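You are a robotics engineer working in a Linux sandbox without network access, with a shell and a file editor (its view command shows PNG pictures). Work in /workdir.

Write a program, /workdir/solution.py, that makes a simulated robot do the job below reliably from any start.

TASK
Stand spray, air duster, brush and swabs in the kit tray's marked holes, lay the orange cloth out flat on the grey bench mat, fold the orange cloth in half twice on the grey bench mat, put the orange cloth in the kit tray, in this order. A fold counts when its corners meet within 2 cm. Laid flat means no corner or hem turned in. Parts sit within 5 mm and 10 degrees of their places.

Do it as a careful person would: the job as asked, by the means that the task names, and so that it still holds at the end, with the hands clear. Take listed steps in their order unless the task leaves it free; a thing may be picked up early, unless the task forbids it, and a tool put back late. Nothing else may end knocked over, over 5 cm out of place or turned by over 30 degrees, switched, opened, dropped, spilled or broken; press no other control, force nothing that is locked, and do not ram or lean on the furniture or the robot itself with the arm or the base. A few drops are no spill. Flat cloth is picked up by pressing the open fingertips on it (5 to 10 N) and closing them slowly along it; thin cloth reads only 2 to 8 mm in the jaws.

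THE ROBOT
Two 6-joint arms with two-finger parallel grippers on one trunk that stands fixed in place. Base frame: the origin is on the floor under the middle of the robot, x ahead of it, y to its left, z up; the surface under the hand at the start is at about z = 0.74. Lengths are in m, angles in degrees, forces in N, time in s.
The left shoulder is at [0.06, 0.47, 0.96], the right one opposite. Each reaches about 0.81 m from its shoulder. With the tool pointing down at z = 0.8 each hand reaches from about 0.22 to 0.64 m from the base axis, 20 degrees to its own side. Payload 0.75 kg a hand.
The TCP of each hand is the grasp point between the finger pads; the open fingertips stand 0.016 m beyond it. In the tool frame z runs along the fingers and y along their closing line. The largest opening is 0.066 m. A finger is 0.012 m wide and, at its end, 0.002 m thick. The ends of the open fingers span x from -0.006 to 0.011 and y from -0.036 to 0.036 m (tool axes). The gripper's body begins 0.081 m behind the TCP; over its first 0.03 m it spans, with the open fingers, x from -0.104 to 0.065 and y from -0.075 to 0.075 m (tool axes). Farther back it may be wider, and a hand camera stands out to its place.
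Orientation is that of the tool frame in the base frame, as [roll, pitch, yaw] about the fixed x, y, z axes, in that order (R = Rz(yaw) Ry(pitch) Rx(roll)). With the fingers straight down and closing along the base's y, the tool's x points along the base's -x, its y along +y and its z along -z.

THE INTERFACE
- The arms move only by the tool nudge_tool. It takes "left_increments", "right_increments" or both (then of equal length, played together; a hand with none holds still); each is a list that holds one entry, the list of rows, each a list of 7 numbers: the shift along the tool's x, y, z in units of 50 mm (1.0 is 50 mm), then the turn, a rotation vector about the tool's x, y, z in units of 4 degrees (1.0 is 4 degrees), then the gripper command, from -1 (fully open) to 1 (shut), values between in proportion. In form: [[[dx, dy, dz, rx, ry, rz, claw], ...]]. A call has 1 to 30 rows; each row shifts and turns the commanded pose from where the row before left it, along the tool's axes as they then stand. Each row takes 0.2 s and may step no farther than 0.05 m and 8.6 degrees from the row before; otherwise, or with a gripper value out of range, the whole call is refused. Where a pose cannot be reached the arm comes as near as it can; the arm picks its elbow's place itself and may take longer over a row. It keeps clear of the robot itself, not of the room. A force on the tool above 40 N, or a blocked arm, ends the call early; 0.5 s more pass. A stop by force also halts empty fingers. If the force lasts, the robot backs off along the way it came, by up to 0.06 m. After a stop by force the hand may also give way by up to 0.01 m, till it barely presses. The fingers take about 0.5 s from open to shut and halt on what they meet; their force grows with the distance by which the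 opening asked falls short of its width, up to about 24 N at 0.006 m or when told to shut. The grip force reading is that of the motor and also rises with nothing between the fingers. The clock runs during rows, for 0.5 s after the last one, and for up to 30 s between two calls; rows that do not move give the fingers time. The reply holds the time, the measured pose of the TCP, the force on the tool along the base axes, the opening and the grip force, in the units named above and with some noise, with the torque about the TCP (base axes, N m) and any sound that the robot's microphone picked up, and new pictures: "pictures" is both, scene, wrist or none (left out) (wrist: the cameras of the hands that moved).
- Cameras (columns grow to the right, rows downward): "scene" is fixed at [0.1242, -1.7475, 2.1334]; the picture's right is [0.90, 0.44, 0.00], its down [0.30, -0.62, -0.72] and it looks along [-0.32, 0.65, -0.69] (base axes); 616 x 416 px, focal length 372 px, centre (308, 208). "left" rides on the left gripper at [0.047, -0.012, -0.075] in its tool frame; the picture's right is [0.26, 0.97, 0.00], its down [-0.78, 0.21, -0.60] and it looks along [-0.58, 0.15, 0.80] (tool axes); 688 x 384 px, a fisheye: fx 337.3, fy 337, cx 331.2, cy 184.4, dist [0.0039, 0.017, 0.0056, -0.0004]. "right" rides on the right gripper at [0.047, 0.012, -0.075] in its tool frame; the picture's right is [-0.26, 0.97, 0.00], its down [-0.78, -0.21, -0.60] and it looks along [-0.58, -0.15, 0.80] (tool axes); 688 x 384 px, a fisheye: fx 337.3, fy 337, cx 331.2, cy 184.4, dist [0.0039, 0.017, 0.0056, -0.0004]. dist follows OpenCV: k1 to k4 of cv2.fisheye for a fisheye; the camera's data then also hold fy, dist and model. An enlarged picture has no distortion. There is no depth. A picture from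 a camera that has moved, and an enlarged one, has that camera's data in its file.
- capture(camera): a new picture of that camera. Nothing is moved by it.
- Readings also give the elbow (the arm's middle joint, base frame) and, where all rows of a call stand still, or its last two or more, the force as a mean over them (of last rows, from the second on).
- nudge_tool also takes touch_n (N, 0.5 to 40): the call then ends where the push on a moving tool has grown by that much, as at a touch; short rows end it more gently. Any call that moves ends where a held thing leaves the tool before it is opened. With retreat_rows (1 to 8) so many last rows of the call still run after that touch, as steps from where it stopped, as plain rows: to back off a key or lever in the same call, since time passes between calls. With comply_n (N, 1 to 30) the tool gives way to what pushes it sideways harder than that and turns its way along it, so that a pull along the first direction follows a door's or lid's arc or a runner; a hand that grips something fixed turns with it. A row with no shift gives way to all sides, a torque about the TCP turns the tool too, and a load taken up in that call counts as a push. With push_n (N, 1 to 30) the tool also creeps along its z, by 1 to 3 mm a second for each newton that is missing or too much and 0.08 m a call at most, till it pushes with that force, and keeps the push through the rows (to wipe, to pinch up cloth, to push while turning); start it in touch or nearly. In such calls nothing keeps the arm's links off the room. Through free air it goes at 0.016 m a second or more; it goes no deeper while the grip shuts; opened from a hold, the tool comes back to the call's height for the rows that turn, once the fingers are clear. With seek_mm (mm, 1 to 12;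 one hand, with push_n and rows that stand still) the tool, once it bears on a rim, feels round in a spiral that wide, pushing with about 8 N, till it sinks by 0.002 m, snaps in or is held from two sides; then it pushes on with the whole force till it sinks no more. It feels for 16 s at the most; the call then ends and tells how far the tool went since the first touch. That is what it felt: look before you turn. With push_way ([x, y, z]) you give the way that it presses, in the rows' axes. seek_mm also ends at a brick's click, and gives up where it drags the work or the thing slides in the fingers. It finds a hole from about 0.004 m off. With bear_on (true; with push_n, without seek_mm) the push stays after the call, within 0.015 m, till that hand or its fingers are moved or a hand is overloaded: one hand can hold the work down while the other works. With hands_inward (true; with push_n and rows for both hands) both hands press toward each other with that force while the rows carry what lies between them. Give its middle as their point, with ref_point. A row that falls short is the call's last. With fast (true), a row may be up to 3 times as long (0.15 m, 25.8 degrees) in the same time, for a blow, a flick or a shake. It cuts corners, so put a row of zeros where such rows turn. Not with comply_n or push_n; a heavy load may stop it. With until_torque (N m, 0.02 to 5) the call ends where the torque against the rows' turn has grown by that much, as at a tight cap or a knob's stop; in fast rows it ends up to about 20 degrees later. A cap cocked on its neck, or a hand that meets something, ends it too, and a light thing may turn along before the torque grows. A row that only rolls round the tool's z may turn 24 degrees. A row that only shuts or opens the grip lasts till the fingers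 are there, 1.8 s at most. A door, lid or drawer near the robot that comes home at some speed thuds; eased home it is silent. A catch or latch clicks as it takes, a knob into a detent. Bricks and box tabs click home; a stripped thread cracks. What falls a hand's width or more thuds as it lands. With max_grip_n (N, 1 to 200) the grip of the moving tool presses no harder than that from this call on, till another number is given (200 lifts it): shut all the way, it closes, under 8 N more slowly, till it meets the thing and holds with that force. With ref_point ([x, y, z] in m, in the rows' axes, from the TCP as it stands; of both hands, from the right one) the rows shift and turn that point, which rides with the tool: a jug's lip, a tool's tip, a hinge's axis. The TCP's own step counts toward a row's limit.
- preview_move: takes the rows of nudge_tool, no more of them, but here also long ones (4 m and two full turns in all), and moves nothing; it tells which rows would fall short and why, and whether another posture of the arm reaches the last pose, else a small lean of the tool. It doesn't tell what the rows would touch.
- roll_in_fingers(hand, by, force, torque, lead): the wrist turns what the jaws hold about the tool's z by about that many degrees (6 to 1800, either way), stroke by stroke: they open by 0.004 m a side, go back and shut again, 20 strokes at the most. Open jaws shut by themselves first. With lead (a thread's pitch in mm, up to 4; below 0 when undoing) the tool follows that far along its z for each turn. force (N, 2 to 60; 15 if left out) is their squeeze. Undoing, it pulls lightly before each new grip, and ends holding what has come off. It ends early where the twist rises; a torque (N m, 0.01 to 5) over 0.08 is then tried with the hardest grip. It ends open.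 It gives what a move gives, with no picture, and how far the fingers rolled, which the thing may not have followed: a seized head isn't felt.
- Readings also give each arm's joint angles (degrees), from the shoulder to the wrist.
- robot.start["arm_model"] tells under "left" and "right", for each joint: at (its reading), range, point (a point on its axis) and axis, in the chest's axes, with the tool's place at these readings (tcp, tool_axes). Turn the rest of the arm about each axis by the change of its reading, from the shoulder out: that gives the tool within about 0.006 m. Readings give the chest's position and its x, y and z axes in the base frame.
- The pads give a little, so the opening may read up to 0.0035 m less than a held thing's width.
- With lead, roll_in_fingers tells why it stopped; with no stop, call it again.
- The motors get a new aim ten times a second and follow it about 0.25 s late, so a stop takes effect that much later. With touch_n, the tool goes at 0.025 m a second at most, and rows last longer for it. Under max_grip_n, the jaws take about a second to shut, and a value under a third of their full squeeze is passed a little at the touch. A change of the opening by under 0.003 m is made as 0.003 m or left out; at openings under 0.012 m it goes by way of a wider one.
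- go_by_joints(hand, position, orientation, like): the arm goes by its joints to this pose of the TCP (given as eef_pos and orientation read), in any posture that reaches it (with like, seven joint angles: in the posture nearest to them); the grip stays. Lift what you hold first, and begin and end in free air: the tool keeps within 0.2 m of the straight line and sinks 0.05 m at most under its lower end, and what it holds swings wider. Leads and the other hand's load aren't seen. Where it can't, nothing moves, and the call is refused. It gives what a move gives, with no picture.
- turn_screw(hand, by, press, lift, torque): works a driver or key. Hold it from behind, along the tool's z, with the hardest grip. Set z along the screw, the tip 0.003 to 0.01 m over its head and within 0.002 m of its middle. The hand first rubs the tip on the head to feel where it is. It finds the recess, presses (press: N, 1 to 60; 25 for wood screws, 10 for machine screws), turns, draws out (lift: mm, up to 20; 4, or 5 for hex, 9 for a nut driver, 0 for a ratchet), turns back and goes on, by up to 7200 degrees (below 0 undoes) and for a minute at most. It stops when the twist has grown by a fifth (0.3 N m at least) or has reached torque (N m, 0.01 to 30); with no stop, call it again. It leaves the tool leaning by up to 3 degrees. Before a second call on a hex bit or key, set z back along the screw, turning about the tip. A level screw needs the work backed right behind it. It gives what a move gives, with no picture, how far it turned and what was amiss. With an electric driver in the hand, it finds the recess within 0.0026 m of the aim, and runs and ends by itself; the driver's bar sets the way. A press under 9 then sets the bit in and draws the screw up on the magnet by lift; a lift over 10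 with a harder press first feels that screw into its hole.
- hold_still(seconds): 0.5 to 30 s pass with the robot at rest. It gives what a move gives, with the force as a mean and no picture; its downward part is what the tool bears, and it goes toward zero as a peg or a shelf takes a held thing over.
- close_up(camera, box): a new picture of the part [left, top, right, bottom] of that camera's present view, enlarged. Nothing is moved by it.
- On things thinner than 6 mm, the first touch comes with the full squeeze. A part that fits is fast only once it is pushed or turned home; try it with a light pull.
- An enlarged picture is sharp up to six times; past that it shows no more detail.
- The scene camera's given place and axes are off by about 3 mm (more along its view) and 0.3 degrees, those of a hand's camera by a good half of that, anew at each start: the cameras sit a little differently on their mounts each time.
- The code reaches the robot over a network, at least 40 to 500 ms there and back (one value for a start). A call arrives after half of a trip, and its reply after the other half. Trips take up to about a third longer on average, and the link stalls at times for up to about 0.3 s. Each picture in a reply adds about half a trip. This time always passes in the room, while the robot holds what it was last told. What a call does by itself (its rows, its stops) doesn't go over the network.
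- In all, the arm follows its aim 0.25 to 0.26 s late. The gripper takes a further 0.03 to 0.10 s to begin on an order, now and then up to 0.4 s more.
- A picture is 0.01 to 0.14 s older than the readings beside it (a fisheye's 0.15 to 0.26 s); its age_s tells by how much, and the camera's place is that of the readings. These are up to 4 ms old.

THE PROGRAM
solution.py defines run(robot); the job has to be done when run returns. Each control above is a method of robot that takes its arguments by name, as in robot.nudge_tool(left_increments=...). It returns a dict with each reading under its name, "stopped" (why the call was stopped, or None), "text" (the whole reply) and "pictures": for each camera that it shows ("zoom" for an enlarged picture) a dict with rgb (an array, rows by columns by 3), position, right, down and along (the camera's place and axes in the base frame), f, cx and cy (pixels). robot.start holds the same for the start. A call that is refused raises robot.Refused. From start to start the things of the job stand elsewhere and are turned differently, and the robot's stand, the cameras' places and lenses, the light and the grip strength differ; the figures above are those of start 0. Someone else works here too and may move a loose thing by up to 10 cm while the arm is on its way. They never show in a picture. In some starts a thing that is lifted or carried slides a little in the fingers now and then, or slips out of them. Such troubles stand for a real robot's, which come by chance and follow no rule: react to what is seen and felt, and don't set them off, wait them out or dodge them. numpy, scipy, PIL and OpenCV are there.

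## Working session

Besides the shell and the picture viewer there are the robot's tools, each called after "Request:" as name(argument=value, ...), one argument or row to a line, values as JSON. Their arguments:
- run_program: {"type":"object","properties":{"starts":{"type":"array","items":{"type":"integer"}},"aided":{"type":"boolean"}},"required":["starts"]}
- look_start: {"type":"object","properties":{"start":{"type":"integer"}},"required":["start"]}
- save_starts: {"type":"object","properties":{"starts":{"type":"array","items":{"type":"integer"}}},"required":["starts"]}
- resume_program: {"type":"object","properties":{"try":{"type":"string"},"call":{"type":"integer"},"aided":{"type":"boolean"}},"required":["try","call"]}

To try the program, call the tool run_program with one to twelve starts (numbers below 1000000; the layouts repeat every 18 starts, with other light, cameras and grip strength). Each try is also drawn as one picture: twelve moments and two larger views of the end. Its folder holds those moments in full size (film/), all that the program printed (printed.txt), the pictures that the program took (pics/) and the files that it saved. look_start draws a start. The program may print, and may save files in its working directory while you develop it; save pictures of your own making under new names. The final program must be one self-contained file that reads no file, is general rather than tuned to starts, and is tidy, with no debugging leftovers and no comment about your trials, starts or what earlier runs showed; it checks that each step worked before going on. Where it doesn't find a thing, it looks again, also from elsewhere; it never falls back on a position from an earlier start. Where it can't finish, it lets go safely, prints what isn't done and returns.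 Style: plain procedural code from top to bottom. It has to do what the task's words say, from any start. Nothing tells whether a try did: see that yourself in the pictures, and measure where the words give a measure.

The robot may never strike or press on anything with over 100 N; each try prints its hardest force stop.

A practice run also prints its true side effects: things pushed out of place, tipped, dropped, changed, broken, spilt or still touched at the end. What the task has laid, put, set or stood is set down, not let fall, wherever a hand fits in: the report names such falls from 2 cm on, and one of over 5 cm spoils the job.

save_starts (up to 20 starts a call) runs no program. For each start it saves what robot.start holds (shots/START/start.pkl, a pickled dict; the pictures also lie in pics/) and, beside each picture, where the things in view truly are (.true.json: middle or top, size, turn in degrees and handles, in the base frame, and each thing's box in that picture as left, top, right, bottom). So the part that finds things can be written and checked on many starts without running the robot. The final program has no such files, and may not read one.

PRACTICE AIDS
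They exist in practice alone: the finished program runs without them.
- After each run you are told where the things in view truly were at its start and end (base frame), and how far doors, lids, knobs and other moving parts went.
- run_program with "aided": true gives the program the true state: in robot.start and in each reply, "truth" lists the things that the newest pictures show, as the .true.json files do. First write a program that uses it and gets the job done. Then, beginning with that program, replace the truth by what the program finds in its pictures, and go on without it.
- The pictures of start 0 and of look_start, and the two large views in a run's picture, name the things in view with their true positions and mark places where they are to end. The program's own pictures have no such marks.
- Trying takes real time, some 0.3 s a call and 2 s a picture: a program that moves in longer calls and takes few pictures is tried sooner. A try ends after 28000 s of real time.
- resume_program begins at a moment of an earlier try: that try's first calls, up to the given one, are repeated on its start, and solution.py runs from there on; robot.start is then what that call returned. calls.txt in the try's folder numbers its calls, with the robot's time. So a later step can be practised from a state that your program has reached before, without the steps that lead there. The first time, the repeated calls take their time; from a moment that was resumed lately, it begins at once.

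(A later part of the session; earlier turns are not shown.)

```bash
cd /workdir; cat dev/src/p70*.py; cat dev/src/p80*.py
```

```text
# ---------------------------------------------------------------- laying the cloth out

def tray_side():
    """The y of the tray's left side."""
    return to_base(world.tray, box_points(*((-half, half) for half in TRAY_HALF), (0, 0)))[:, 1].max()


def work_centre():
    return np.array([0.43, max(0.0, tray_side() + 0.21), TABLE])


def plan_lift(shape, hem):
    """The best pinches for both hands at the ends of a stretch of the outline, or None."""
    plans = []
    for ends in (hem.ends, hem.ends[::-1]):
        if abs(90 - bearing(ends[0] - ends[1]) % 360) > 120 and bearing(ends[0] - ends[1]) % 360 < 330:
            continue
        ways = [pinches(hand, shape, end, ends[0] - ends[1])[:10] for hand, end in zip(HANDS, ends)]
        for grips in sorted(product(*ways), key=lambda pair: pair[0].cost + pair[1].cost):
            across = grips[0].point - grips[1].point
            swing = (270 - bearing(across)) % 360 - 180
            if (all(abs(grip.yaw + swing + 45 * SIDE[hand]) < 135 for hand, grip in zip(HANDS, grips))
                    and hands_gap(*(tip_pose(grip.point, grip.axes) for grip in grips)) > 0.03):
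                outward = np.cross(across, UP) @ (shape.middle - grips[0].point) < 0
                span = min(norm(first - second) for first in grips[0].tips for second in grips[1].tips)
                plans.append(Bag(grips=dict(zip(HANDS, grips)), swing=swing, outward=outward,
                                 half=(span + hem.length - norm(ends[0] - ends[1])) / 2 + 0.005,
                                 loss=0.5 * (grips[0].cost + grips[1].cost) + 0.0001 * abs(swing) + 0.012 * outward))
                break
    return min(plans, key=lambda plan: plan.loss, default=None)


def lift_and_lay(plan):
    """Hangs the cloth from both hands and draws it out over the mat, with the held hem leading."""
    pinch({hand: (grip.point, grip.axes) for hand, grip in plan.grips.items()})
    glide({hand: [(at_height(grip.point, ABOVE_ALL), grip.axes)] for hand, grip in plan.grips.items()}, 0.03)
    holds = {hand: tool(grip.yaw + plan.swing) for hand, grip in plan.grips.items()}
    frame, half = (0.0, work_centre()[1], 0.0), plan.half
    aside = frame[1] - half - SHOULDER["right"][1]
    if plan.outward:
        far = min(0.61, SHOULDER["right"][0] + np.sqrt(0.68 ** 2 - aside ** 2))
        hang = [(0.40, 0.99, half - 0.01, 0), (0.25, 1.05, half, 0)]
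        lay = [(0.29, 1.02, half, 0), (0.34, 0.97, half, 0), (far - 0.1, 0.83, half, 15), (far, 0.762, half, 25)]
    else:
        far = min(0.66, SHOULDER["right"][0] + np.sqrt(0.715 ** 2 - aside ** 2))
        near = max(0.28, world.mat[0] - MAT_HALF[0] + 0.065)
        hang = [(0.45, 1.0, half - 0.01, 0), (far, 1.05, half, 30)]
        lay = [(far - 0.06, 1.015, half, 25), (near + 0.12, 0.84, half, 0), (near + 0.045, 0.785, half, -20),
               (near, 0.762, half, -25)]
    carry_cloth(frame, hang, holds, rest=2)
    film((0.48, frame[1], 0.9), tag="hang")  #DEV
    carry_cloth(frame, lay, holds)
    unpinch(HANDS, 0.03)
    return to_base(frame, [(lay[-1][0], side * half, TABLE) for side in (1, -1)])


def plan_stroke(shape):
    """The longest way to draw the open cloth along by the corners of its near or its far hem, or None."""
    form = four_corners(shape)
    if shape.cover < 0.83 or form.sides.min() < 0.25 or abs(form.turned) > 15:
        return None
    along = unit(form.corners[1:3].sum(0) - form.corners[::3].sum(0))
    for length, (way, ends) in product((0.08, 0.065, 0.05, 0.035), ((1, [2, 1]), (-1, [3, 0]))):
        corners, plan = form.corners[ends], {}
        for hand, corner in zip(HANDS, corners):
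            outward = np.cross(UP, along) * SIDE[hand]
            near = level_grid(corner[:2] - 0.05, corner[:2] + 0.05, TABLE, CELL).reshape(-1, 3)
            start = near[np.argmin(norm(near - corner + 0.018 * (way * along + outward)) + (depth_in(shape, near) < 0.015))]
            end = corners.mean(0) + length * way * along + (CLOTH / 2 + 0.004) * outward + start - corner
            for pitch, yaw in product(way * np.array([10, 20, 30]), SIDE[hand] * np.array([0, -30, -60])):
                axes = tool(yaw, pitch)
                if hand not in plan and feasible(hand, [tip_pose(point, axes) for point in np.linspace(start, end, 3)], 0.02):
                    plan[hand] = start, end, axes
        if (len(plan) == 2 and norm(corners[0] - corners[1]) > 0.275 and form.bends[ends].min() > 50
                and (abs(to_frame(world.mat, [end for _, end, _ in plan.values()])[:, :2]) < np.subtract(MAT_HALF, 0.035)).all()):
            return plan
    return None


def stroke_out(plan):
    """Slides the cloth along under the fingertips, which pulls out ripples and unrolls what is tucked under behind."""
    stroke(plan, 0.014)
    glide({hand: [(tip(hand) + 0.05 * UP, axes)] for hand, (_, _, axes) in plan.items()}, 0.02)


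def fetch(shape):
    """Draws the cloth toward the middle of the free mat with one hand."""
    shift = work_centre() - shape.middle
    for point in sorted(shape.outline[::12], key=lambda point: -point @ shift):
        end = np.clip(point + shift, (0.3, work_centre()[1] - 0.12, 0), (0.58, work_centre()[1] + 0.2, 1))
        for hand in sorted(HANDS, key=lambda hand: norm(end - SHOULDER[hand])):
            for grip in pinches(hand, shape, point, np.zeros(3))[:1] if norm((end - SHOULDER[hand])[:2]) < 0.68 else ():
                log("fetch", hand, grip.point, end)  #DEV
                park(OTHER[hand])
                pinch({hand: (grip.point, grip.axes)})
                high = ABOVE_ALL if room(np.linspace(grip.point, end, 12) + 0.04 * UP).min() < 0.06 else TABLE + 0.04
                glide({hand: [(at_height(grip.point, high), grip.axes), (at_height(end, high), grip.axes),
                              (at_height(end, TABLE + 0.018), grip.axes)]}, 0.025)
                unpinch([hand])
                return
    raise Failed("no hand can get at the orange cloth")


def on_mat(shape):
    return (abs(to_frame(world.mat, shape.outline)[:, :2]) < MAT_HALF).all() and room(shape.outline + 0.01 * UP).min() > 0


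def lies_flat(shape, slack):
    """Whether the cloth lies square to the robot as a full square, with no corner or hem turned in."""
    form = four_corners(shape)
    return (on_mat(shape) and abs(form.turned) < 20
            and shape.cover > 0.95 - 2 * slack and form.bends.min() > 61 - 500 * slack and form.dent < 0.012 + slack
            and form.sides.min() > CLOTH - 0.013 - slack and form.diagonals.min() > np.sqrt(2) * CLOTH - 0.014 - slack)


def lay_anew(shape, tried):
    """Lifts the cloth by its likeliest hem and lays it, or else fetches it nearer. Returns where the held hem lies."""
    hems = likely_hems(shape)
    # A stretch that was held last time, or missed, without the cloth coming open is less likely a hem.
    for hem in hems:
        hem.score -= (norm(tried[:, :, None] - hem.ends).min(1).max(1) < 0.07).sum() * (0.08 if shape.cover < 0.85 else 0.02)
    hems = sorted(hems, key=lambda hem: -hem.score)[:5]
    value, plan = -1, None
    for hem in hems:
        option = plan_lift(shape, hem) if hem.score - 0.03 > value else None
        if option and hem.score - option.loss > value:
            value, plan = hem.score - option.loss, option
    log("hems", [(round(float(each.score), 3), each.ends[:, :2].round(3).tolist()) for each in hems[:3]], value, plan and (round(float(plan.swing)), bool(plan.outward), float(plan.half), [(g.point[:2].round(3).tolist(), int(g.yaw)) for g in plan.grips.values()]))  #DEV
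    if plan is None or (value < hems[0].score - 0.09 and norm(shape.middle - work_centre()) > 0.06 and not world.fetched):
        world.fetched = True
        fetch(shape)
        return tried[:0]
    world.fetched = False
    try:
        return lift_and_lay(plan)[None]
    except Missed as trouble:
        log("MISSED", trouble)  #DEV
        drop_cloth()
        return np.vstack([tried, [[grip.point for grip in plan.grips.values()]]])


def lay_out(shape):
    """Lays the cloth anew and strokes it out until it is flat. Returns its silhouette."""
    tried, strokes, world.fetched = np.empty((0, 2, 3)), 0, False
    for attempt in range(30):
        if lies_flat(shape, 0.001 * np.clip(attempt - 5, 0, 8)) and len(plan_first_fold(shape)) == 2:
            return shape
        DEV.attempts = getattr(DEV, "attempts", 0) + 1  #DEV
        if DEV.attempts > DEV.cap: break  #DEV
        plan = plan_stroke(shape) if strokes < 3 else None
        try:
            if plan:
                strokes += 1
                log("STROKE", [(a[:2].round(3).tolist(), b[:2].round(3).tolist(), tool_angles(h, c).round().tolist()) for h, (a, b, c) in plan.items()])  #DEV
                stroke_out(plan)
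            else:
                strokes, tried = 0, lay_anew(shape, tried)
        except Missed as trouble:
            log("MISSED", trouble)  #DEV
            drop_cloth()
        shape = see_cloth(work_centre())
    raise Failed("the orange cloth could not be laid out flat")


# ---------------------------------------------------------------- folding

def on_outline(shape, point, way):
    """Where the outline crosses the line that goes from inside through a point."""
    line = point + np.arange(-0.03, 0.03, 0.0005)[:, None] * way
    return line[max(np.count_nonzero(depth_in(shape, line) > CELL / 2) - 1, 0)]


def side_middles(shape):
    """The middles of the outline's left and right side, and the direction from the left to the right one."""
    corners = four_corners(shape).corners
    rightward = unit(corners[:2].sum(0) - corners[2:].sum(0))
    return on_outline(shape, corners[2:].mean(0), -rightward), on_outline(shape, corners[:2].mean(0), rightward), rightward


def plan_first_fold(shape):
    """The pinches at the middles of the left and the right hem, as far as the hands can get there."""
    *middles, rightward = side_middles(shape)
    plan = {}
    for (hand, middle), pitch in product(zip(HANDS, middles), (8, 16, 24, 32)):
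        inward = SIDE[hand] * rightward
        point, axes = middle + 0.018 * inward, tool(bearing(inward), pitch)
        if hand not in plan and feasible(hand, [tip_pose(point, axes)], 0.05):
            plan[hand] = point, axes
    return plan


# The way of the fingertips as they lay the hanging halves down toward the robot: x, z and pitch.
FIRST_LAY = [(0.52, 0.895, 15), (0.39, 0.775, 28), (0.355, 0.755, 30), (0.325, 0.748, 30)]


def fold_first(shape):
    """Lifts the cloth by both ends of its middle line and lays it as a strip, closed toward the robot.

    Returns its silhouette.
    """
    plan = plan_first_fold(shape)
    pinch(plan, 0.05)
    holds, half = {hand: tool(-90 * SIDE[hand], 8) for hand in HANDS}, CLOTH / 2 - 0.011
    left, right = (plan[hand][0] for hand in HANDS)
    here = (*(left + right)[:2] / 2, np.radians(bearing(left - right) - 90))
    there = (0.0, min(max(0.085, tray_side() + 0.265), world.mat[1] + MAT_HALF[1] - 0.175), 0.0)
    carry_cloth(here, [(0, 0.84, half, 0), (0, 0.91, half, 0)], holds, 0.025)
    carry_cloth(there, [(x, 0.935, half, 15) for x in (0.555, 0.535)], holds, 0.025)
    steer(abreast(there, [(x, z, half, pitch) for x, z, pitch in FIRST_LAY], holds))
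    unpinch(HANDS, 0.03, back=0.02)
    return see_cloth((0.40, there[1]), 2, 0.42)


def folded_once(shape):
    form = four_corners(shape)
    return (on_mat(shape) and abs(form.sides[1::2] - CLOTH).max() < 0.014 and 0.14 < form.sides[::2].min()
            and form.sides[::2].max() < 0.169 and form.dent < 0.014 and form.bulge < 0.022 and abs(form.turned) < 12)


def lead_upper_layer(shape):
    """Strokes the strip's upper layer a little to the right.

    It will be the inner one of the second fold and so come out longer; this shares that between both ends.
    """
    rightward = side_middles(shape)[2]
    start = four_corners(shape).corners[1] - 0.045 * rightward - 0.04 * np.cross(UP, rightward)
    axes = leaning("right", start, tool(bearing(-rightward), 10))[1]
    stroke({"right": (start, start + LEAD * rightward, axes)}, 0.05, 2, 0.007)
    glide({"right": [(tip("right") + 0.04 * UP, axes)]}, 0.02)


def flap_length():
    """How far the end of the strip stands up beyond the left hand's fingertips, as the right hand's camera sees it."""
    axes, beside = pose("left")[1], np.outer((-1, 1), np.arange(0.02, 0.031, 0.002)).reshape(-1, 1)
    points = tip("left") - np.arange(-0.02, 0.06, 0.001)[:, None, None] * axes[:, 2] + beside * axes[:, 0]
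    lengths = 0.001 * (cloth_votes([look("right", WIDE)], points)[0] > 0.5).sum(0) - 0.02
    log("flap", lengths * 1000)  #DEV
    return lengths.mean()


LEAD = 0.008
# The way of the fingertips that carry the strip's left end over: how far before its right end, z, and the
# tool's lean. On the way down, the length of the flap is added.
UP_AND_OVER = [(0.277, 0.78, 30), (0.24, 0.815, 22), (0.165, 0.835, 15)]
DOWN_AGAIN = [(0.075, 0.815, 10), (0.027, 0.785, 5), (0.005, 0.765, 0)]
OFF = [(0.01, 0.775, 0), (-0.008, 0.82, 0)]


def fold_second(shape):
    """Folds the strip's left half over the right one. Returns the square's silhouette."""
    def along(way, more=0.0):
        return {"left": [(at_height(end - (before + more) * rightward, z), tool(bearing(-rightward) - 90, 0, -lean))
                         for before, z, lean in way]}

    order_y()  #DEV
    if LEAD:
        lead_upper_layer(shape)
        shape = see_cloth(shape.middle, 2, 0.42)
    order_y()  #DEV
    start, end, rightward = side_middles(shape)
    log("ends", start, end)  #DEV
    glide({"right": [(at_height(end + 0.14 * rightward, 0.95), tool(bearing(-rightward), 48))]}, 0.045)
    scoop("left", start, -rightward, SCOOP)
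    end = end + np.cross(UP, rightward) * ((tip("left") - start) @ np.cross(UP, rightward))
    pat("scooped")  #DEV
    steer(along(UP_AND_OVER), 0.03)
    steer(along(DOWN_AGAIN, np.clip(flap_length(), 0.012, 0.045)), 0.03)
    film(end + [0, 0.06, 0.04], 0.13)  #DEV
    open_gently(["left"], 0.03)
    pat("opened")  #DEV
    glide(along(OFF), 0.015)
    pat("off")  #DEV
    film(end + [0, 0.06, 0.04], 0.13)  #DEV
    corner, axes = end - 0.04 * np.cross(UP, rightward), tool(bearing(-rightward) - 180)
    world.jaws["left"] = 0.045
    glide({"left": [(at_height(corner - 0.075 * rightward, z), axes) for z in (0.83, SWEEP + 0.006)]}, 0.03)
    steer({"left": [(at_height(corner - before * rightward, SWEEP), axes) for before in (0.06, 0.0)]}, 0.02)
    return see_cloth(end - 0.08 * rightward, 3, 0.34)


SWEEP = TABLE + 0.03


def folded_twice(shape):
    form = four_corners(shape)
    return (0.135 < form.sides.min() and form.sides.max() < 0.172 and form.diagonals.max() < 0.232
            and max(form.dent, form.bulge) < 0.016)


# ---------------------------------------------------------------- putting the cloth in the tray

# The way of the fingertips in the tray's frame, over its left wall and down into the basin, with the tool's lean.
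INTO_TRAY = [((-0.02, 0.22, 0.78), 30), ((-0.035, 0.15, 0.82), 25), ((-0.035, 0.06, 0.83), 25),
             ((-0.035, -0.01, 0.82), 25), ((-0.035, -0.04, 0.795), 25), ((-0.035, -0.042, 0.762), 25)]
STOW_AT = 0.007


def in_tray(shape):
    local = to_frame(world.tray, shape.outline)
    return (local[:, :2] > -np.add(TRAY_HALF, 0.004)).all() and (local[:, :2] < (RACK_X[0] + 0.012, TRAY_HALF[1] + 0.004)).all()


def draw_into_tray(shape):
    """Takes the folded cloth by its right side and draws it low over the tray's wall.

    It stays flat that way, so its layers keep their places. Returns its silhouette.
    """
    hand, (_, edge, ahead) = "right", side_middles(shape)
    park("left")
    scoop(hand, edge + STOW_AT * np.cross(UP, ahead), ahead, DEEP_SCOOP)
    pat("scooped")  #DEV
    way = [(to_base(world.tray, point), lean) for point, lean in INTO_TRAY if point[1] < to_frame(world.tray, tip(hand))[1] - 0.035]
    way.insert(0, (at_height(tip(hand) + 0.03 * unit(way[0][0] - tip(hand)), tip(hand)[2] + 0.02), way[0][1]))
    path, here, tail = [], tip(hand), tip(hand) - 0.09 * ahead
    for point, lean in way:
        for between_them in np.linspace(here, point, 20):
            ahead = unit(at_height(between_them - tail, 0))
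            here, tail = between_them, between_them - 0.09 * ahead
        path.append((point, tool(bearing(ahead) % 360 - 270, 0, lean)))
    steer({hand: path}, 0.03)
    film((world.tray[0] - 0.03, world.tray[1], 0.78), 0.15, "down")  #DEV
    unpinch([hand], 0.03)
    views = watch(to_base(world.tray, (-0.04, 0.06, 0)), 0.4, [hand])
    film((world.tray[0] - 0.03, world.tray[1], 0.78), 0.15, "end")  #DEV
    shape = silhouette(views, TABLE + 0.016)
    report(shape)  #DEV
    pat("end")  #DEV
    return shape


# ---------------------------------------------------------------- the job

def fold_cloth(shape):
    """Lays the cloth out and folds it twice, beginning anew where a fold isn't true. Returns its silhouette."""
    for _ in range(6):
        world.done = len(ITEMS)
        shape = lay_out(shape)
        world.done += 1
        log("FLAT")  #DEV
        try:
            shape = fold_first(shape)
            if folded_once(shape):
                log("FOLDED1")  #DEV
                shape = fold_second(shape)
                if on_mat(shape) and folded_twice(shape):
                    log("FOLDED2")  #DEV
                    world.done += 1
                    return shape
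        except Missed as trouble:
            log("MISSED", trouble)  #DEV
            drop_cloth()
            shape = see_cloth(work_centre())
    raise Failed("the orange cloth could not be folded")


def put_cloth_away():
    world.heap = []
    park(*HANDS)
    shape = draw_into_tray(fold_cloth(see_cloth(work_centre())))
    log("END", shape is not None and in_tray(shape), shape is not None and folded_twice(shape))  #DEV
    world.done += 1


def let_go_of_all():
    for hand in list(world.held):
        put_down(hand)
        world.jaws[hand] = OPEN
        move({hand: [pose(hand)]}, rest=3)
    drop_cloth()


def run(robot):
    robot = Spy(robot)  #DEV
    begin(robot)
    steps = ["stand the %s in its hole" % name for name in ITEMS]
    steps += ["lay the cloth out flat", "fold it twice", "put it in the kit tray"]
    try:
        take_stock(calibrate())
        log('calibrated', world.debug, world.mat, world.tray); pickle.dump((world.error, world.mat, world.tray, world.cast), open('cal.pkl', 'wb'))  #DEV
        for name in ITEMS:
            stand_item(name)
            world.done += 1
        log('ITEMS DONE')  #DEV
        put_cloth_away()
    except (Failed, robot.Refused) as trouble:
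        log('FAILED', trouble)  #DEV
        print("Stopped because %s. Not done: %s." % (trouble, "; ".join(steps[world.done:])))
        let_go_of_all()
    park(*HANDS)
```

```bash
cd /workdir; cat dev/src/p10*.py dev/src/p20*.py dev/src/p60*.py; cat dev/devtools.py
```

```text
"""Stands four cleaning things in the kit tray, spreads the cloth, folds it twice and stows it.

The arms' readings are first calibrated against the mat's edges and the tray's holes; all
places below are in that corrected base frame.
"""
from itertools import combinations, permutations, product
from types import SimpleNamespace as Bag

import cv2
import numpy as np
from scipy.ndimage import gaussian_filter1d, maximum_filter1d
from scipy.optimize import least_squares
from scipy.spatial.transform import Rotation

# ---------------------------------------------------------------- dimensions (m)

HANDS = ("left", "right")
SIDE = {"left": 1, "right": -1}
OTHER = {"left": "right", "right": "left"}
SHOULDER = {hand: np.array([0.06, 0.47 * SIDE[hand], 0.96]) for hand in HANDS}
UPPER_ARM, FOREARM, HAND_LENGTH = 0.3059, 0.300, 0.1997
JOINT_RANGE = np.array([(-175, 175), (-182, -8.8), (-9, 166), (-175, 175), (-105, 126), (-175, 175)])
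TIP = 0.016
OPEN = 0.066
UP = np.array([0.0, 0.0, 1.0])
DOWN = np.diag([-1.0, 1.0, -1.0])

TABLE = 0.74
MAT_HALF = (0.3411, 0.3718)
TRAY_HALF = (0.155, 0.111)
RACK_TOP = TABLE + 0.0344
RACK_X = (0.072, 0.1517)
RACK_HALF_WIDTH = 0.1075
TRAY_FLOOR = TABLE + 0.004
BASIN_X, BASIN_HALF = -0.04, (0.11, 0.106)
HOLE_X = 0.1163
HOLES = {"spray": (0.0787, 0.0161), "air duster": (0.0228, 0.0196),
         "brush": (-0.0314, 0.0095), "swabs": (-0.0795, 0.0130)}
PLATFORM_FRONT, PLATFORM_Z = 0.185, (0.79, 0.848)

# Each item is a cylinder with a coloured band and a cap; its colour goes up to "dyed", and it is
# gripped at "grip" over its foot.
ITEMS = {"spray": Bag(radius=0.0153, band=(0.0135, 0.0689), dyed=0.068, cap=0.009, height=0.110, grip=0.060),
         "air duster": Bag(radius=0.0188, band=(0.0055, 0.0912), dyed=0.091, cap=0.012, height=0.124, grip=0.074),
         "brush": Bag(radius=0.0088, band=(0.0005, 0.0649), dyed=0.064, cap=0.009, height=0.097, grip=0.059),
         "swabs": Bag(radius=0.0122, band=(0.007, 0.0649), dyed=0.086, cap=0.013, height=0.086, grip=0.062)}

# Colours: direction in the plane of blueness and greenness, how narrow it is, and the least strength.
COLOURS = {"spray": (-1, 2.5, 0.15), "air duster": (200, 4.0, 0.15), "brush": (88, 2.0, 0.33),
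           "swabs": (287, 2.0, 0.11), "cloth": (177, 2.2, 0.22)}
# Close to, an item also mirrors the cloth, so its colour is taken less narrowly.
HELD_COLOURS = {"spray": (-1, 1.2, 0.15), "air duster": (200, 4.0, 0.15), "brush": (98, 0.7, 0.33),
                "swabs": (275, 0.7, 0.14)}

# Spread of an arm's reading errors: six joint zeros, the shift and lean of its foot, and the
# shift and turn of its camera on the mount.
ERROR_SPREAD = np.r_[np.radians([0.8, 0.8, 0.8, 3, 3, 3]), [0.012] * 3, [0.006] * 2,
                     [0.0018] * 3, [0.003] * 3]
JOINT_PLAY = np.radians(0.07)

world = Bag()


class Failed(Exception):
    """A step of the job can't be done."""


class Missed(Failed):
    """One go at a step came to nothing; after a new look it can be tried again."""


# ---------------------------------------------------------------- geometry

def unit(vector):
    vector = np.asarray(vector, float)
    return vector / np.maximum(np.linalg.norm(vector, axis=-1, keepdims=True), 1e-12)


def norm(vector):
    return np.linalg.norm(vector, axis=-1)


def turn(rotation_vector):
    return cv2.Rodrigues(np.array(rotation_vector, float))[0]


def turn_between(first, second):
    """Rotation vector, in base axes, that takes one orientation to the other."""
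    return Rotation.from_matrix(second @ first.T).as_rotvec()


def tilt_to(axis):
    """The least rotation that takes the vertical to an axis."""
    return turn(unit(np.cross(UP, axis)) * np.arccos(np.clip(axis[2], -1, 1)))


def heading(degrees):
    return np.array([np.cos(np.radians(degrees)), np.sin(np.radians(degrees)), 0.0])


def bearing(vector):
    return np.degrees(np.arctan2(vector[1], vector[0]))


def at_height(point, z):
    return np.array([point[0], point[1], z])


def tool(yaw=0.0, pitch=0.0, roll=0.0):
    """Fingers down, the camera looking toward yaw; pitch swings the tips that way, roll to its left."""
    return Rotation.from_euler("xyz", [roll, -pitch, yaw], degrees=True).as_matrix() @ DOWN


def tool_angles(hand, axes):
    """Yaw, pitch and roll of the tool, the yaw within the range of the hand's wrist."""
    roll, pitch, yaw = Rotation.from_matrix(axes @ DOWN).as_euler("xyz", degrees=True)
    middle = -45 * SIDE[hand]
    return np.array([(yaw - middle + 180) % 360 - 180 + middle, -pitch, roll])


def between(hand, first, second, shares):
    """Poses on the straight way from one pose to another."""
    start, end = tool_angles(hand, first[1]), tool_angles(hand, second[1])
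    return [(first[0] + share * (second[0] - first[0]), tool(*(start + share * (end - start)))) for share in shares]


def to_base(frame, points):
    """Points given in a frame (x, y, turn about the vertical), in base coordinates."""
    return np.asarray(points, float) @ turn(UP * frame[2]).T + [frame[0], frame[1], 0]


def to_frame(frame, points):
    return (np.asarray(points, float) - [frame[0], frame[1], 0]) @ turn(UP * frame[2])


# ---------------------------------------------------------------- the arms' kinematics

def posture(hand, position, axes):
    """Joint angles, joint axes and points on them that bring the tool to a pose, elbow up."""
    shoulder = SHOULDER[hand]
    wrist = position - HAND_LENGTH * axes[:, 2]
    span = wrist - shoulder
    reach = norm(span)
    out = unit(at_height(span, 0))
    across = np.array([-out[1], out[0], 0])
    bend = (UPPER_ARM ** 2 + reach ** 2 - FOREARM ** 2) / (2 * UPPER_ARM * reach)
    rise = np.arctan2(span[2], span @ out) + np.arccos(np.clip(bend, -1, 1))
    elbow = shoulder + UPPER_ARM * (np.cos(rise) * out + np.sin(rise) * UP)
    forearm = unit(wrist - elbow)
    hinge = unit(np.cross(forearm, axes[:, 2]))
    angles = np.degrees([
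        np.arctan2(out[1], out[0]), -rise, rise - np.arctan2(forearm[2], forearm @ out),
        np.arctan2(np.cross(across, hinge) @ forearm, across @ hinge),
        np.arccos(np.clip(forearm @ axes[:, 2], -1, 1)),
        np.arctan2(np.cross(hinge, axes[:, 1]) @ axes[:, 2], hinge @ axes[:, 1])])
    return Bag(angles=angles, reach=reach, elbow=elbow, wrist=wrist,
               axes=np.array([UP, across, across, forearm, hinge, axes[:, 2]]),
               points=np.array([shoulder, shoulder, elbow, wrist, wrist, wrist]))


def correction(hand, arm, play=0.0):
    """Rotation and shift that take what is read in a posture to where it truly is."""
    error = world.error[hand]
    rotation = turn([error[9], error[10], 0])
    shift = SHOULDER[hand] - rotation @ SHOULDER[hand] + error[6:9]
    for axis, point, angle in zip(arm.axes, arm.points, error[:6] + play):
        step = turn(axis * angle)
        shift = shift + rotation @ (point - step @ point)
        rotation = rotation @ step
    return rotation, shift


def true_pose(hand, position, axes):
    rotation, shift = correction(hand, posture(hand, position, axes))
    return rotation @ position + shift, rotation @ axes


def motor_pose(hand, position, axes):
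    """The pose to ask for so that the tool truly gets to this one."""
    asked = position, axes
    for _ in range(3):
        rotation, shift = correction(hand, posture(hand, *asked))
        asked = rotation.T @ (position - shift), rotation.T @ axes
    return asked


def ease(hand, position, axes):
    """How far a pose is from the arm's limits, in degrees of joint travel; below 0 it is out of reach."""
    arm = posture(hand, np.asarray(position, float), axes)
    if arm.reach > UPPER_ARM + FOREARM:
        return -20 - 1000 * (arm.reach - UPPER_ARM - FOREARM)
    room = np.minimum(arm.angles - JOINT_RANGE[:, 0], JOINT_RANGE[:, 1] - arm.angles)
    return min(room[1], (room[[0, 3, 4, 5]] - 6).min(), (arm.angles[2] - 20) / 2, arm.angles[4] - 15)


# ---------------------------------------------------------------- moving

def reading(hand):
    axes = Rotation.from_euler("xyz", world.reply[hand + "_orientation"], degrees=True).as_matrix()
    return np.array(world.reply[hand + "_eef_pos"], float), axes


def pose(hand):
    return true_pose(hand, *reading(hand))


def opening(hand):
    return world.reply[hand + "_width"]


def force(hand):
    return np.array(world.reply.get(hand + "_mean force", world.reply[hand + "_wrist_force"]), float)


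def claw(width):
    return float(np.clip(1 - 2 * width / OPEN, -1, 1))


def send(rows, **options):
    """Plays rows of (position, axes, opening) in motor terms. Returns why it stopped, or None."""
    for first in range(0, len(next(iter(rows.values()))), 30):
        increments = {}
        for hand, poses in rows.items():
            steps = []
            for position, axes, width in poses[first:first + 30]:
                last_position, last_axes = world.command[hand]
                shift = last_axes.T @ (position - last_position) / 0.05
                twist = Rotation.from_matrix(last_axes.T @ axes).as_rotvec(degrees=True) / 4
                steps.append([*map(float, shift), *map(float, twist), claw(width)])
                world.command[hand], world.jaws[hand] = (position, axes), width
            increments[hand + "_increments"] = [steps]
        world.reply = world.robot.nudge_tool(**increments, **options)
        stopped = world.reply["stopped"]
        if stopped or "out of reach" in world.reply["text"]:
            for hand in rows:
                world.command[hand] = reading(hand)
                if not stopped:
                    recommand(hand, *reading(hand))
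            return stopped or "out of reach"
    return None


def recommand(hand, position, axes):
    """Makes the commanded pose known again by asking for a pose close by as a whole."""
    try:
        world.reply = world.robot.go_by_joints(
            hand=hand, position=position.tolist(), like=list(world.reply[hand + "_joint angles"]),
            orientation=Rotation.from_matrix(axes).as_euler("xyz", degrees=True).tolist())
        world.command[hand] = reading(hand) if world.reply["stopped"] else (position, axes)
    except world.robot.Refused:
        world.command[hand] = reading(hand)


def move(paths, step=0.035, rest=0, **options):
    """Takes one hand or both through lists of true poses, leg by leg together, in straight lines."""
    rows = {hand: [] for hand in paths}
    last = dict(world.command)
    for leg in range(max(len(path) for path in paths.values())):
        goals = {hand: path[min(leg, len(path) - 1)] for hand, path in paths.items()}
        goals = {hand: motor_pose(hand, np.asarray(goal[0], float), goal[1]) for hand, goal in goals.items()}
        count = 1
        for hand, goal in goals.items():
            yaw, pitch, roll = abs(tool_angles(hand, goal[1]) - tool_angles(hand, last[hand][1]))
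            count = max(count, int(np.ceil(norm(goal[0] - last[hand][0]) / step)),
                        int(np.ceil((np.hypot(yaw, pitch) + roll) / min(8.0, 3 + 150 * step))))
        for hand, goal in goals.items():
            rows[hand] += [(*row, world.jaws[hand])
                           for row in between(hand, last[hand], goal, np.arange(1, count + 1) / count)]
        last.update(goals)
    return send({hand: poses + poses[-1:] * rest for hand, poses in rows.items()}, **options)


def settle(goals, within=0.001, tries=4):
    """Takes up the joints' friction until the hands are at their goals."""
    for _ in range(tries):
        rows = {}
        for hand, (position, axes) in goals.items():
            wanted, now = motor_pose(hand, np.asarray(position, float), axes), reading(hand)
            shift, twist = wanted[0] - now[0], turn_between(now[1], wanted[1])
            if norm(shift) > within or norm(twist) > 10 * within:
                shift *= min(1, 0.02 / norm(shift))
                twist *= min(1, 0.05 / max(norm(twist), 1e-9))
                position, axes = world.command[hand]
                rows[hand] = [(position + shift, turn(twist) @ axes, world.jaws[hand])]
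        if not rows or send(rows):
            return


def set_jaws(widths, rows=1, rest=0, **options):
    """Opens or shuts the jaws of one hand or both over some rows."""
    return send({hand: [(*world.command[hand], value) for value in
                        [*np.linspace(world.jaws[hand], width, rows + 1)[1:], *[width] * rest]]
                 for hand, width in widths.items()}, **options)


# ---------------------------------------------------------------- seeing the cloth

CLOTH = 0.315
CELL = 0.002
OVERVIEW = (40, 0, 630, 60)


def silhouette(views, z):
    """The cloth's outline at a height, anticlockwise and a cell apart, with how far inside it each cell is; or None."""
    reach = np.add(MAT_HALF, 0.1)
    grid = level_grid(world.mat[:2] - reach, world.mat[:2] + reach, z, CELL)
    votes, seen = cloth_votes(views, grid)
    mask = cv2.morphologyEx((votes > 0.7).astype(np.uint8), cv2.MORPH_OPEN, np.ones((3, 3)))
    contours = cv2.findContours(mask, cv2.RETR_EXTERNAL, cv2.CHAIN_APPROX_NONE)[0]
    contour = max(contours, key=cv2.contourArea, default=None)
    if contour is None or cv2.contourArea(contour) * CELL ** 2 < 0.002:
        return None
    mask = cv2.drawContours(np.zeros_like(mask), [contour], -1, 1, -1)
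    points = gaussian_filter1d(grid[contour[:, 0, 1], contour[:, 0, 0]], 0.8, axis=0, mode="wrap")
    if np.cross(points, np.roll(points, -1, 0))[:, 2].sum() < 0:
        points = points[::-1]
    lengths = np.cumsum(norm(points - np.roll(points, 1, 0)))
    outline = np.column_stack([np.interp(np.arange(0, lengths[-1], CELL), lengths, part, period=lengths[-1])
                               for part in (*points.T[:2], np.full(len(points), TABLE))])
    return Bag(outline=outline, origin=grid[0, 0], depth=cv2.distanceTransform(mask, cv2.DIST_L2, 5) * CELL,
               middle=at_height(grid[mask > 0].mean(0), TABLE), cover=mask.sum() * (CELL / CLOTH) ** 2,
               whole=seen[cv2.dilate(mask, np.ones((7, 7))) > 0].all(), z=z)


def depth_in(shape, points):
    return sample(shape.depth, (points - shape.origin)[..., 1::-1] / CELL)


def bends(shape, arm):
    """By how many degrees the outline turns left at each point, between stretches of this length."""
    ahead, behind = (np.roll(shape.outline, -way * round(arm / CELL), 0) - shape.outline for way in (1, -1))
    return np.degrees(np.arctan2(np.cross(ahead, behind)[:, 2], -(ahead * behind).sum(1)))


def squareness(shape):
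    """How much each point of the outline is like a corner of the cloth lying flat, from 0 to 1."""
    return np.exp(-sum(((bends(shape, arm) - angle) / 30) ** 2 for arm, angle in ((0.014, 80), (0.04, 87))))


def likely_hems(shape):
    """Stretches of the outline that may be hems, the likeliest first: their two ends and their length."""
    bend, square, count = bends(shape, 0.018), squareness(shape), len(shape.outline)
    tips = np.flatnonzero((bend > 40) & (bend == maximum_filter1d(bend, 21, mode="wrap")))
    stretches = [(first, last, 0.0) for first, last in permutations(tips, 2)]
    stretches += [(tip - back, tip - back + 100, 0.03) for tip in tips for back in (0, 100)]
    hems = []
    for first, last, doubt in stretches:
        ends = np.array([first, last]) % count
        chord, arc = norm(np.subtract(*shape.outline[ends])), (last - first) % count * CELL
        if 0.1 < chord < CLOTH + 0.03 and arc < CLOTH + 0.07:
            score = chord - 0.7 * (arc - chord) - 3 * max(chord - CLOTH - 0.008, 0) + 0.03 * square[ends].sum() - doubt
            hems.append(Bag(score=score, ends=shape.outline[ends], length=min(arc + 0.015, CLOTH)))
    return sorted(hems, key=lambda hem: -hem.score)


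def four_corners(shape):
    """The outline as a quadrangle, from the near right corner on: corners, sides, and how it departs from them."""
    angle = (cv2.minAreaRect(shape.outline[:, :2].astype(np.float32))[2] + 45) % 90 - 45
    indices = [np.argmax(shape.outline @ heading(angle + way)) for way in (225, 315, 45, 135)]
    corners = shape.outline[indices]
    sides = np.roll(corners, -1, 0) - corners
    bulges = [np.cross(np.roll(shape.outline, -first, 0)[:(last - first) % len(shape.outline) + 1] - corner, unit(side))[:, 2]
              for first, last, corner, side in zip(indices, np.roll(indices, -1), corners, sides)]
    return Bag(corners=corners, turned=angle, sides=norm(sides), diagonals=norm(corners[:2] - corners[2:]),
               bends=maximum_filter1d(bends(shape, 0.016), 5, mode="wrap")[indices],
               dent=-min(map(min, bulges)), bulge=max(map(max, bulges)))



# ================================================================ DEV TOOLS
import os, pickle, time
np.set_printoptions(suppress=True, linewidth=200, precision=4)
DEV = Bag(cap=8, log=None, truth={}, calls=0, scene=None, looks=[], start=None)


def log(*items):
    if DEV.log is None:
        DEV.log = open('log.txt', 'w')
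    now = getattr(world, 'reply', {}).get('time_s', 0)
    print('[%d %.0f]' % (DEV.calls, now), *[np.round(x, 4).tolist() if isinstance(x, np.ndarray) else round(float(x), 4) if isinstance(x, (float, np.floating)) else x for x in items], file=DEV.log, flush=True)


class Spy:
    def __init__(self, robot):
        self.inner, self.start, self.Refused = robot, robot.start, robot.Refused
        self.note(robot.start)
        if 'truth' in robot.start and 'kit tray' not in DEV.truth:
            self.note(robot.capture(camera='scene'))
        DEV.start = int(os.getcwd().rsplit('start', 1)[1].split('_')[0]) if 'start' in os.getcwd() else -1
        DEV.scene = robot.start.get('pictures', {}).get('scene')
        if DEV.scene is None:
            DEV.scene = robot.capture(camera='scene')['pictures']['scene']

    def note(self, reply):
        for thing in reply.get('truth', []):
            DEV.truth['basin' if thing['name'] == 'kit tray' and 'top' in thing else thing['name']] = thing

    def __getattr__(self, name):
        def call(**kw):
            reply = getattr(self.inner, name)(**kw)
            DEV.calls += 1
            self.note(reply)
            if reply.get('stopped'):
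                log('STOP', reply['stopped'])
            if name in ('nudge_tool', 'go_by_joints'):
                extra = [l for l in reply['text'].split('\n') if not l.startswith(('left_', 'right_', 'time_s', 'chest', 'stopped', 'truth', 'stops so far')) and 'joints allow' not in l]
                if extra: log('TEXT', ' | '.join(extra)[:400])
            if name == 'close_up':
                picture = reply['pictures']['zoom']
                state = {k: getattr(world, k, None) for k in ('error', 'mat', 'tray', 'filled', 'cast', 'places', 'held')}
                os.makedirs('looks', exist_ok=True)
                with open('looks/%04d_%s.pkl' % (DEV.calls, kw['camera']), 'wb') as f:
                    pickle.dump(dict(camera=kw['camera'], picture={k: v for k, v in picture.items() if k != 'rgb'},
                                     png=cv2.imencode('.png', np.asarray(picture['rgb'])[..., ::-1], [cv2.IMWRITE_PNG_COMPRESSION, 1])[1],
                                     reply={k: v for k, v in world.reply.items() if k not in ('pictures', 'text', 'truth')},
                                     state=state, truth=dict(DEV.truth), tag=getattr(DEV, 'tag', '')), f)
            return reply
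        return call


def gauge():
    if not hasattr(DEV, 'gauge') or getattr(DEV, 'offline', False):
        DEV.gauge = (world.tray[0], world.tray[1], world.mat[2]), at_height(DEV.truth['kit tray']['centre'], 0) - [0, 0.0012, 0]
    return DEV.gauge


def mine(points):
    """True base-frame points in my calibrated frame."""
    return to_base(gauge()[0], np.asarray(points, float) - gauge()[1])


def theirs(points):
    return to_frame(gauge()[0], points) + gauge()[1]


def film(centre=(0.42, 0.0, 0.88), half=0.28, tag=''):
    s = DEV.scene
    d = np.array(centre) - s['position']; z = d @ s['along']
    u, v = s['cx'] + s['f'] * (d @ s['right']) / z, s['cy'] + s['f'] * (d @ s['down']) / z
    w = s['f'] * half / z
    DEV.tag = tag
    world.robot.close_up(camera='scene', box=[float(max(0, u - w * 1.48)), float(max(0, v - w)), float(min(616, u + w * 1.48)), float(min(416, v + w))])
    DEV.tag = ''
    t = DEV.truth.get('orange cloth')
    if t and world.tray is not None:
        log(tag, 'cloth', np.round(mine(t['own_corners']), 3), t['lies_open'], t['top_z'])


def cached_calibration():
    name = '/workdir/dev/cache/%d.pkl' % DEV.start
    if os.path.exists(name):
        world.error, world.mat, world.tray, world.cast = pickle.load(open(name, 'rb'))
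        return None
    views = calibrate()
    log('calibrated', world.debug, world.mat, world.tray)
    pickle.dump((world.error, world.mat, world.tray, world.cast), open('cal.pkl', 'wb'))
    return views


def resumed(robot):
    begin(Spy(robot))
    cached_calibration()
    for hand in HANDS:
        world.jaws[hand] = opening(hand) if opening(hand) > 0.012 else 0.0
        recommand(hand, *reading(hand))


def truth_now():
    t = DEV.truth.get('orange cloth')
    return (np.round(mine(t['own_corners']) * 1000).astype(int).tolist(), t['lies_open'], t['top_z']) if t else None


def report(shape):
    if shape is None: return log('REPORT none')
    q = four_corners(shape); t = DEV.truth.get('orange cloth'); mm = lambda v: np.round(np.asarray(v) * 1000).astype(int).tolist()
    log('SEEN cover %.2f' % shape.cover, 'mid', mm(shape.middle[:2]), 'sides', mm(q.sides), 'diag', mm(q.diagonals), 'bends', q.bends.round().astype(int), 'dent', mm(q.dent), 'bulge', mm(q.bulge), 'turn %.0f' % q.turned, '' if shape.whole else 'PART')
    if t:
        c = mine(t['own_corners'])
        log('  TRUE', t['lies_open'], 'top', t['top_z'], 'sides', mm(norm((c - np.roll(c, -1, 0))[:, :2])), 'diag', mm(norm((c[:2] - c[2:])[:, :2])), mm(c), 'SPREAD %d' % mm(norm(c[:, None, :2] - c[:, :2]).max()) if t['lies_open'] < 0.36 else '')


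def stock():
    world.filled = set(ITEMS)
    world.places = {name: (hole_point(name, TRAY_FLOOR), UP) for name in ITEMS}


def pat(tag=''):
    t = DEV.truth.get('orange cloth')
    if not t: return
    c = mine(t['own_corners']) * 1000
    if not hasattr(DEV, 'order'): DEV.order = list(range(4))
    c = c[DEV.order]
    m = c.mean(0)
    log('PAT', tag, 'K', m.round().astype(int).tolist(), 'x', (c - m)[:, 0].round().astype(int).tolist(), 'y', (c - m)[:, 1].round().astype(int).tolist(), 'z', (c[:, 2] - TABLE * 1000).round().astype(int).tolist(),
        'SPREAD %d' % norm(c[:, None, :2] - c[:, :2]).max(), t['lies_open'], t['top_z'], 'tips', [(tip(h) * 1000).round().astype(int).tolist() for h in HANDS])


def order_y():
    t = DEV.truth.get('orange cloth')
    if not t: return
    c = mine(t['own_corners']) * 1000
    o = np.argsort(c[:, 1]); right, left = o[:2], o[2:]
    if not getattr(DEV, 'keep_order', False):
        right, left = right[np.argsort(c[right, 2])], left[np.argsort(c[left, 2])]
        DEV.order = [right[0], right[1], left[1], left[0]]
    c = c[DEV.order]
    log('STRIP upper-lower right', (c[1] - c[0]).round().astype(int), 'left', (c[2] - c[3]).round().astype(int), 'ORDER', [int(i) for i in DEV.order])


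def variant():
    name = '/workdir/dev/queue.txt'
    items = open(name).read().split('\n')
    open(name, 'w').write('\n'.join(items[1:]))
    log('VARIANT', items[0])
    return eval(items[0])
```

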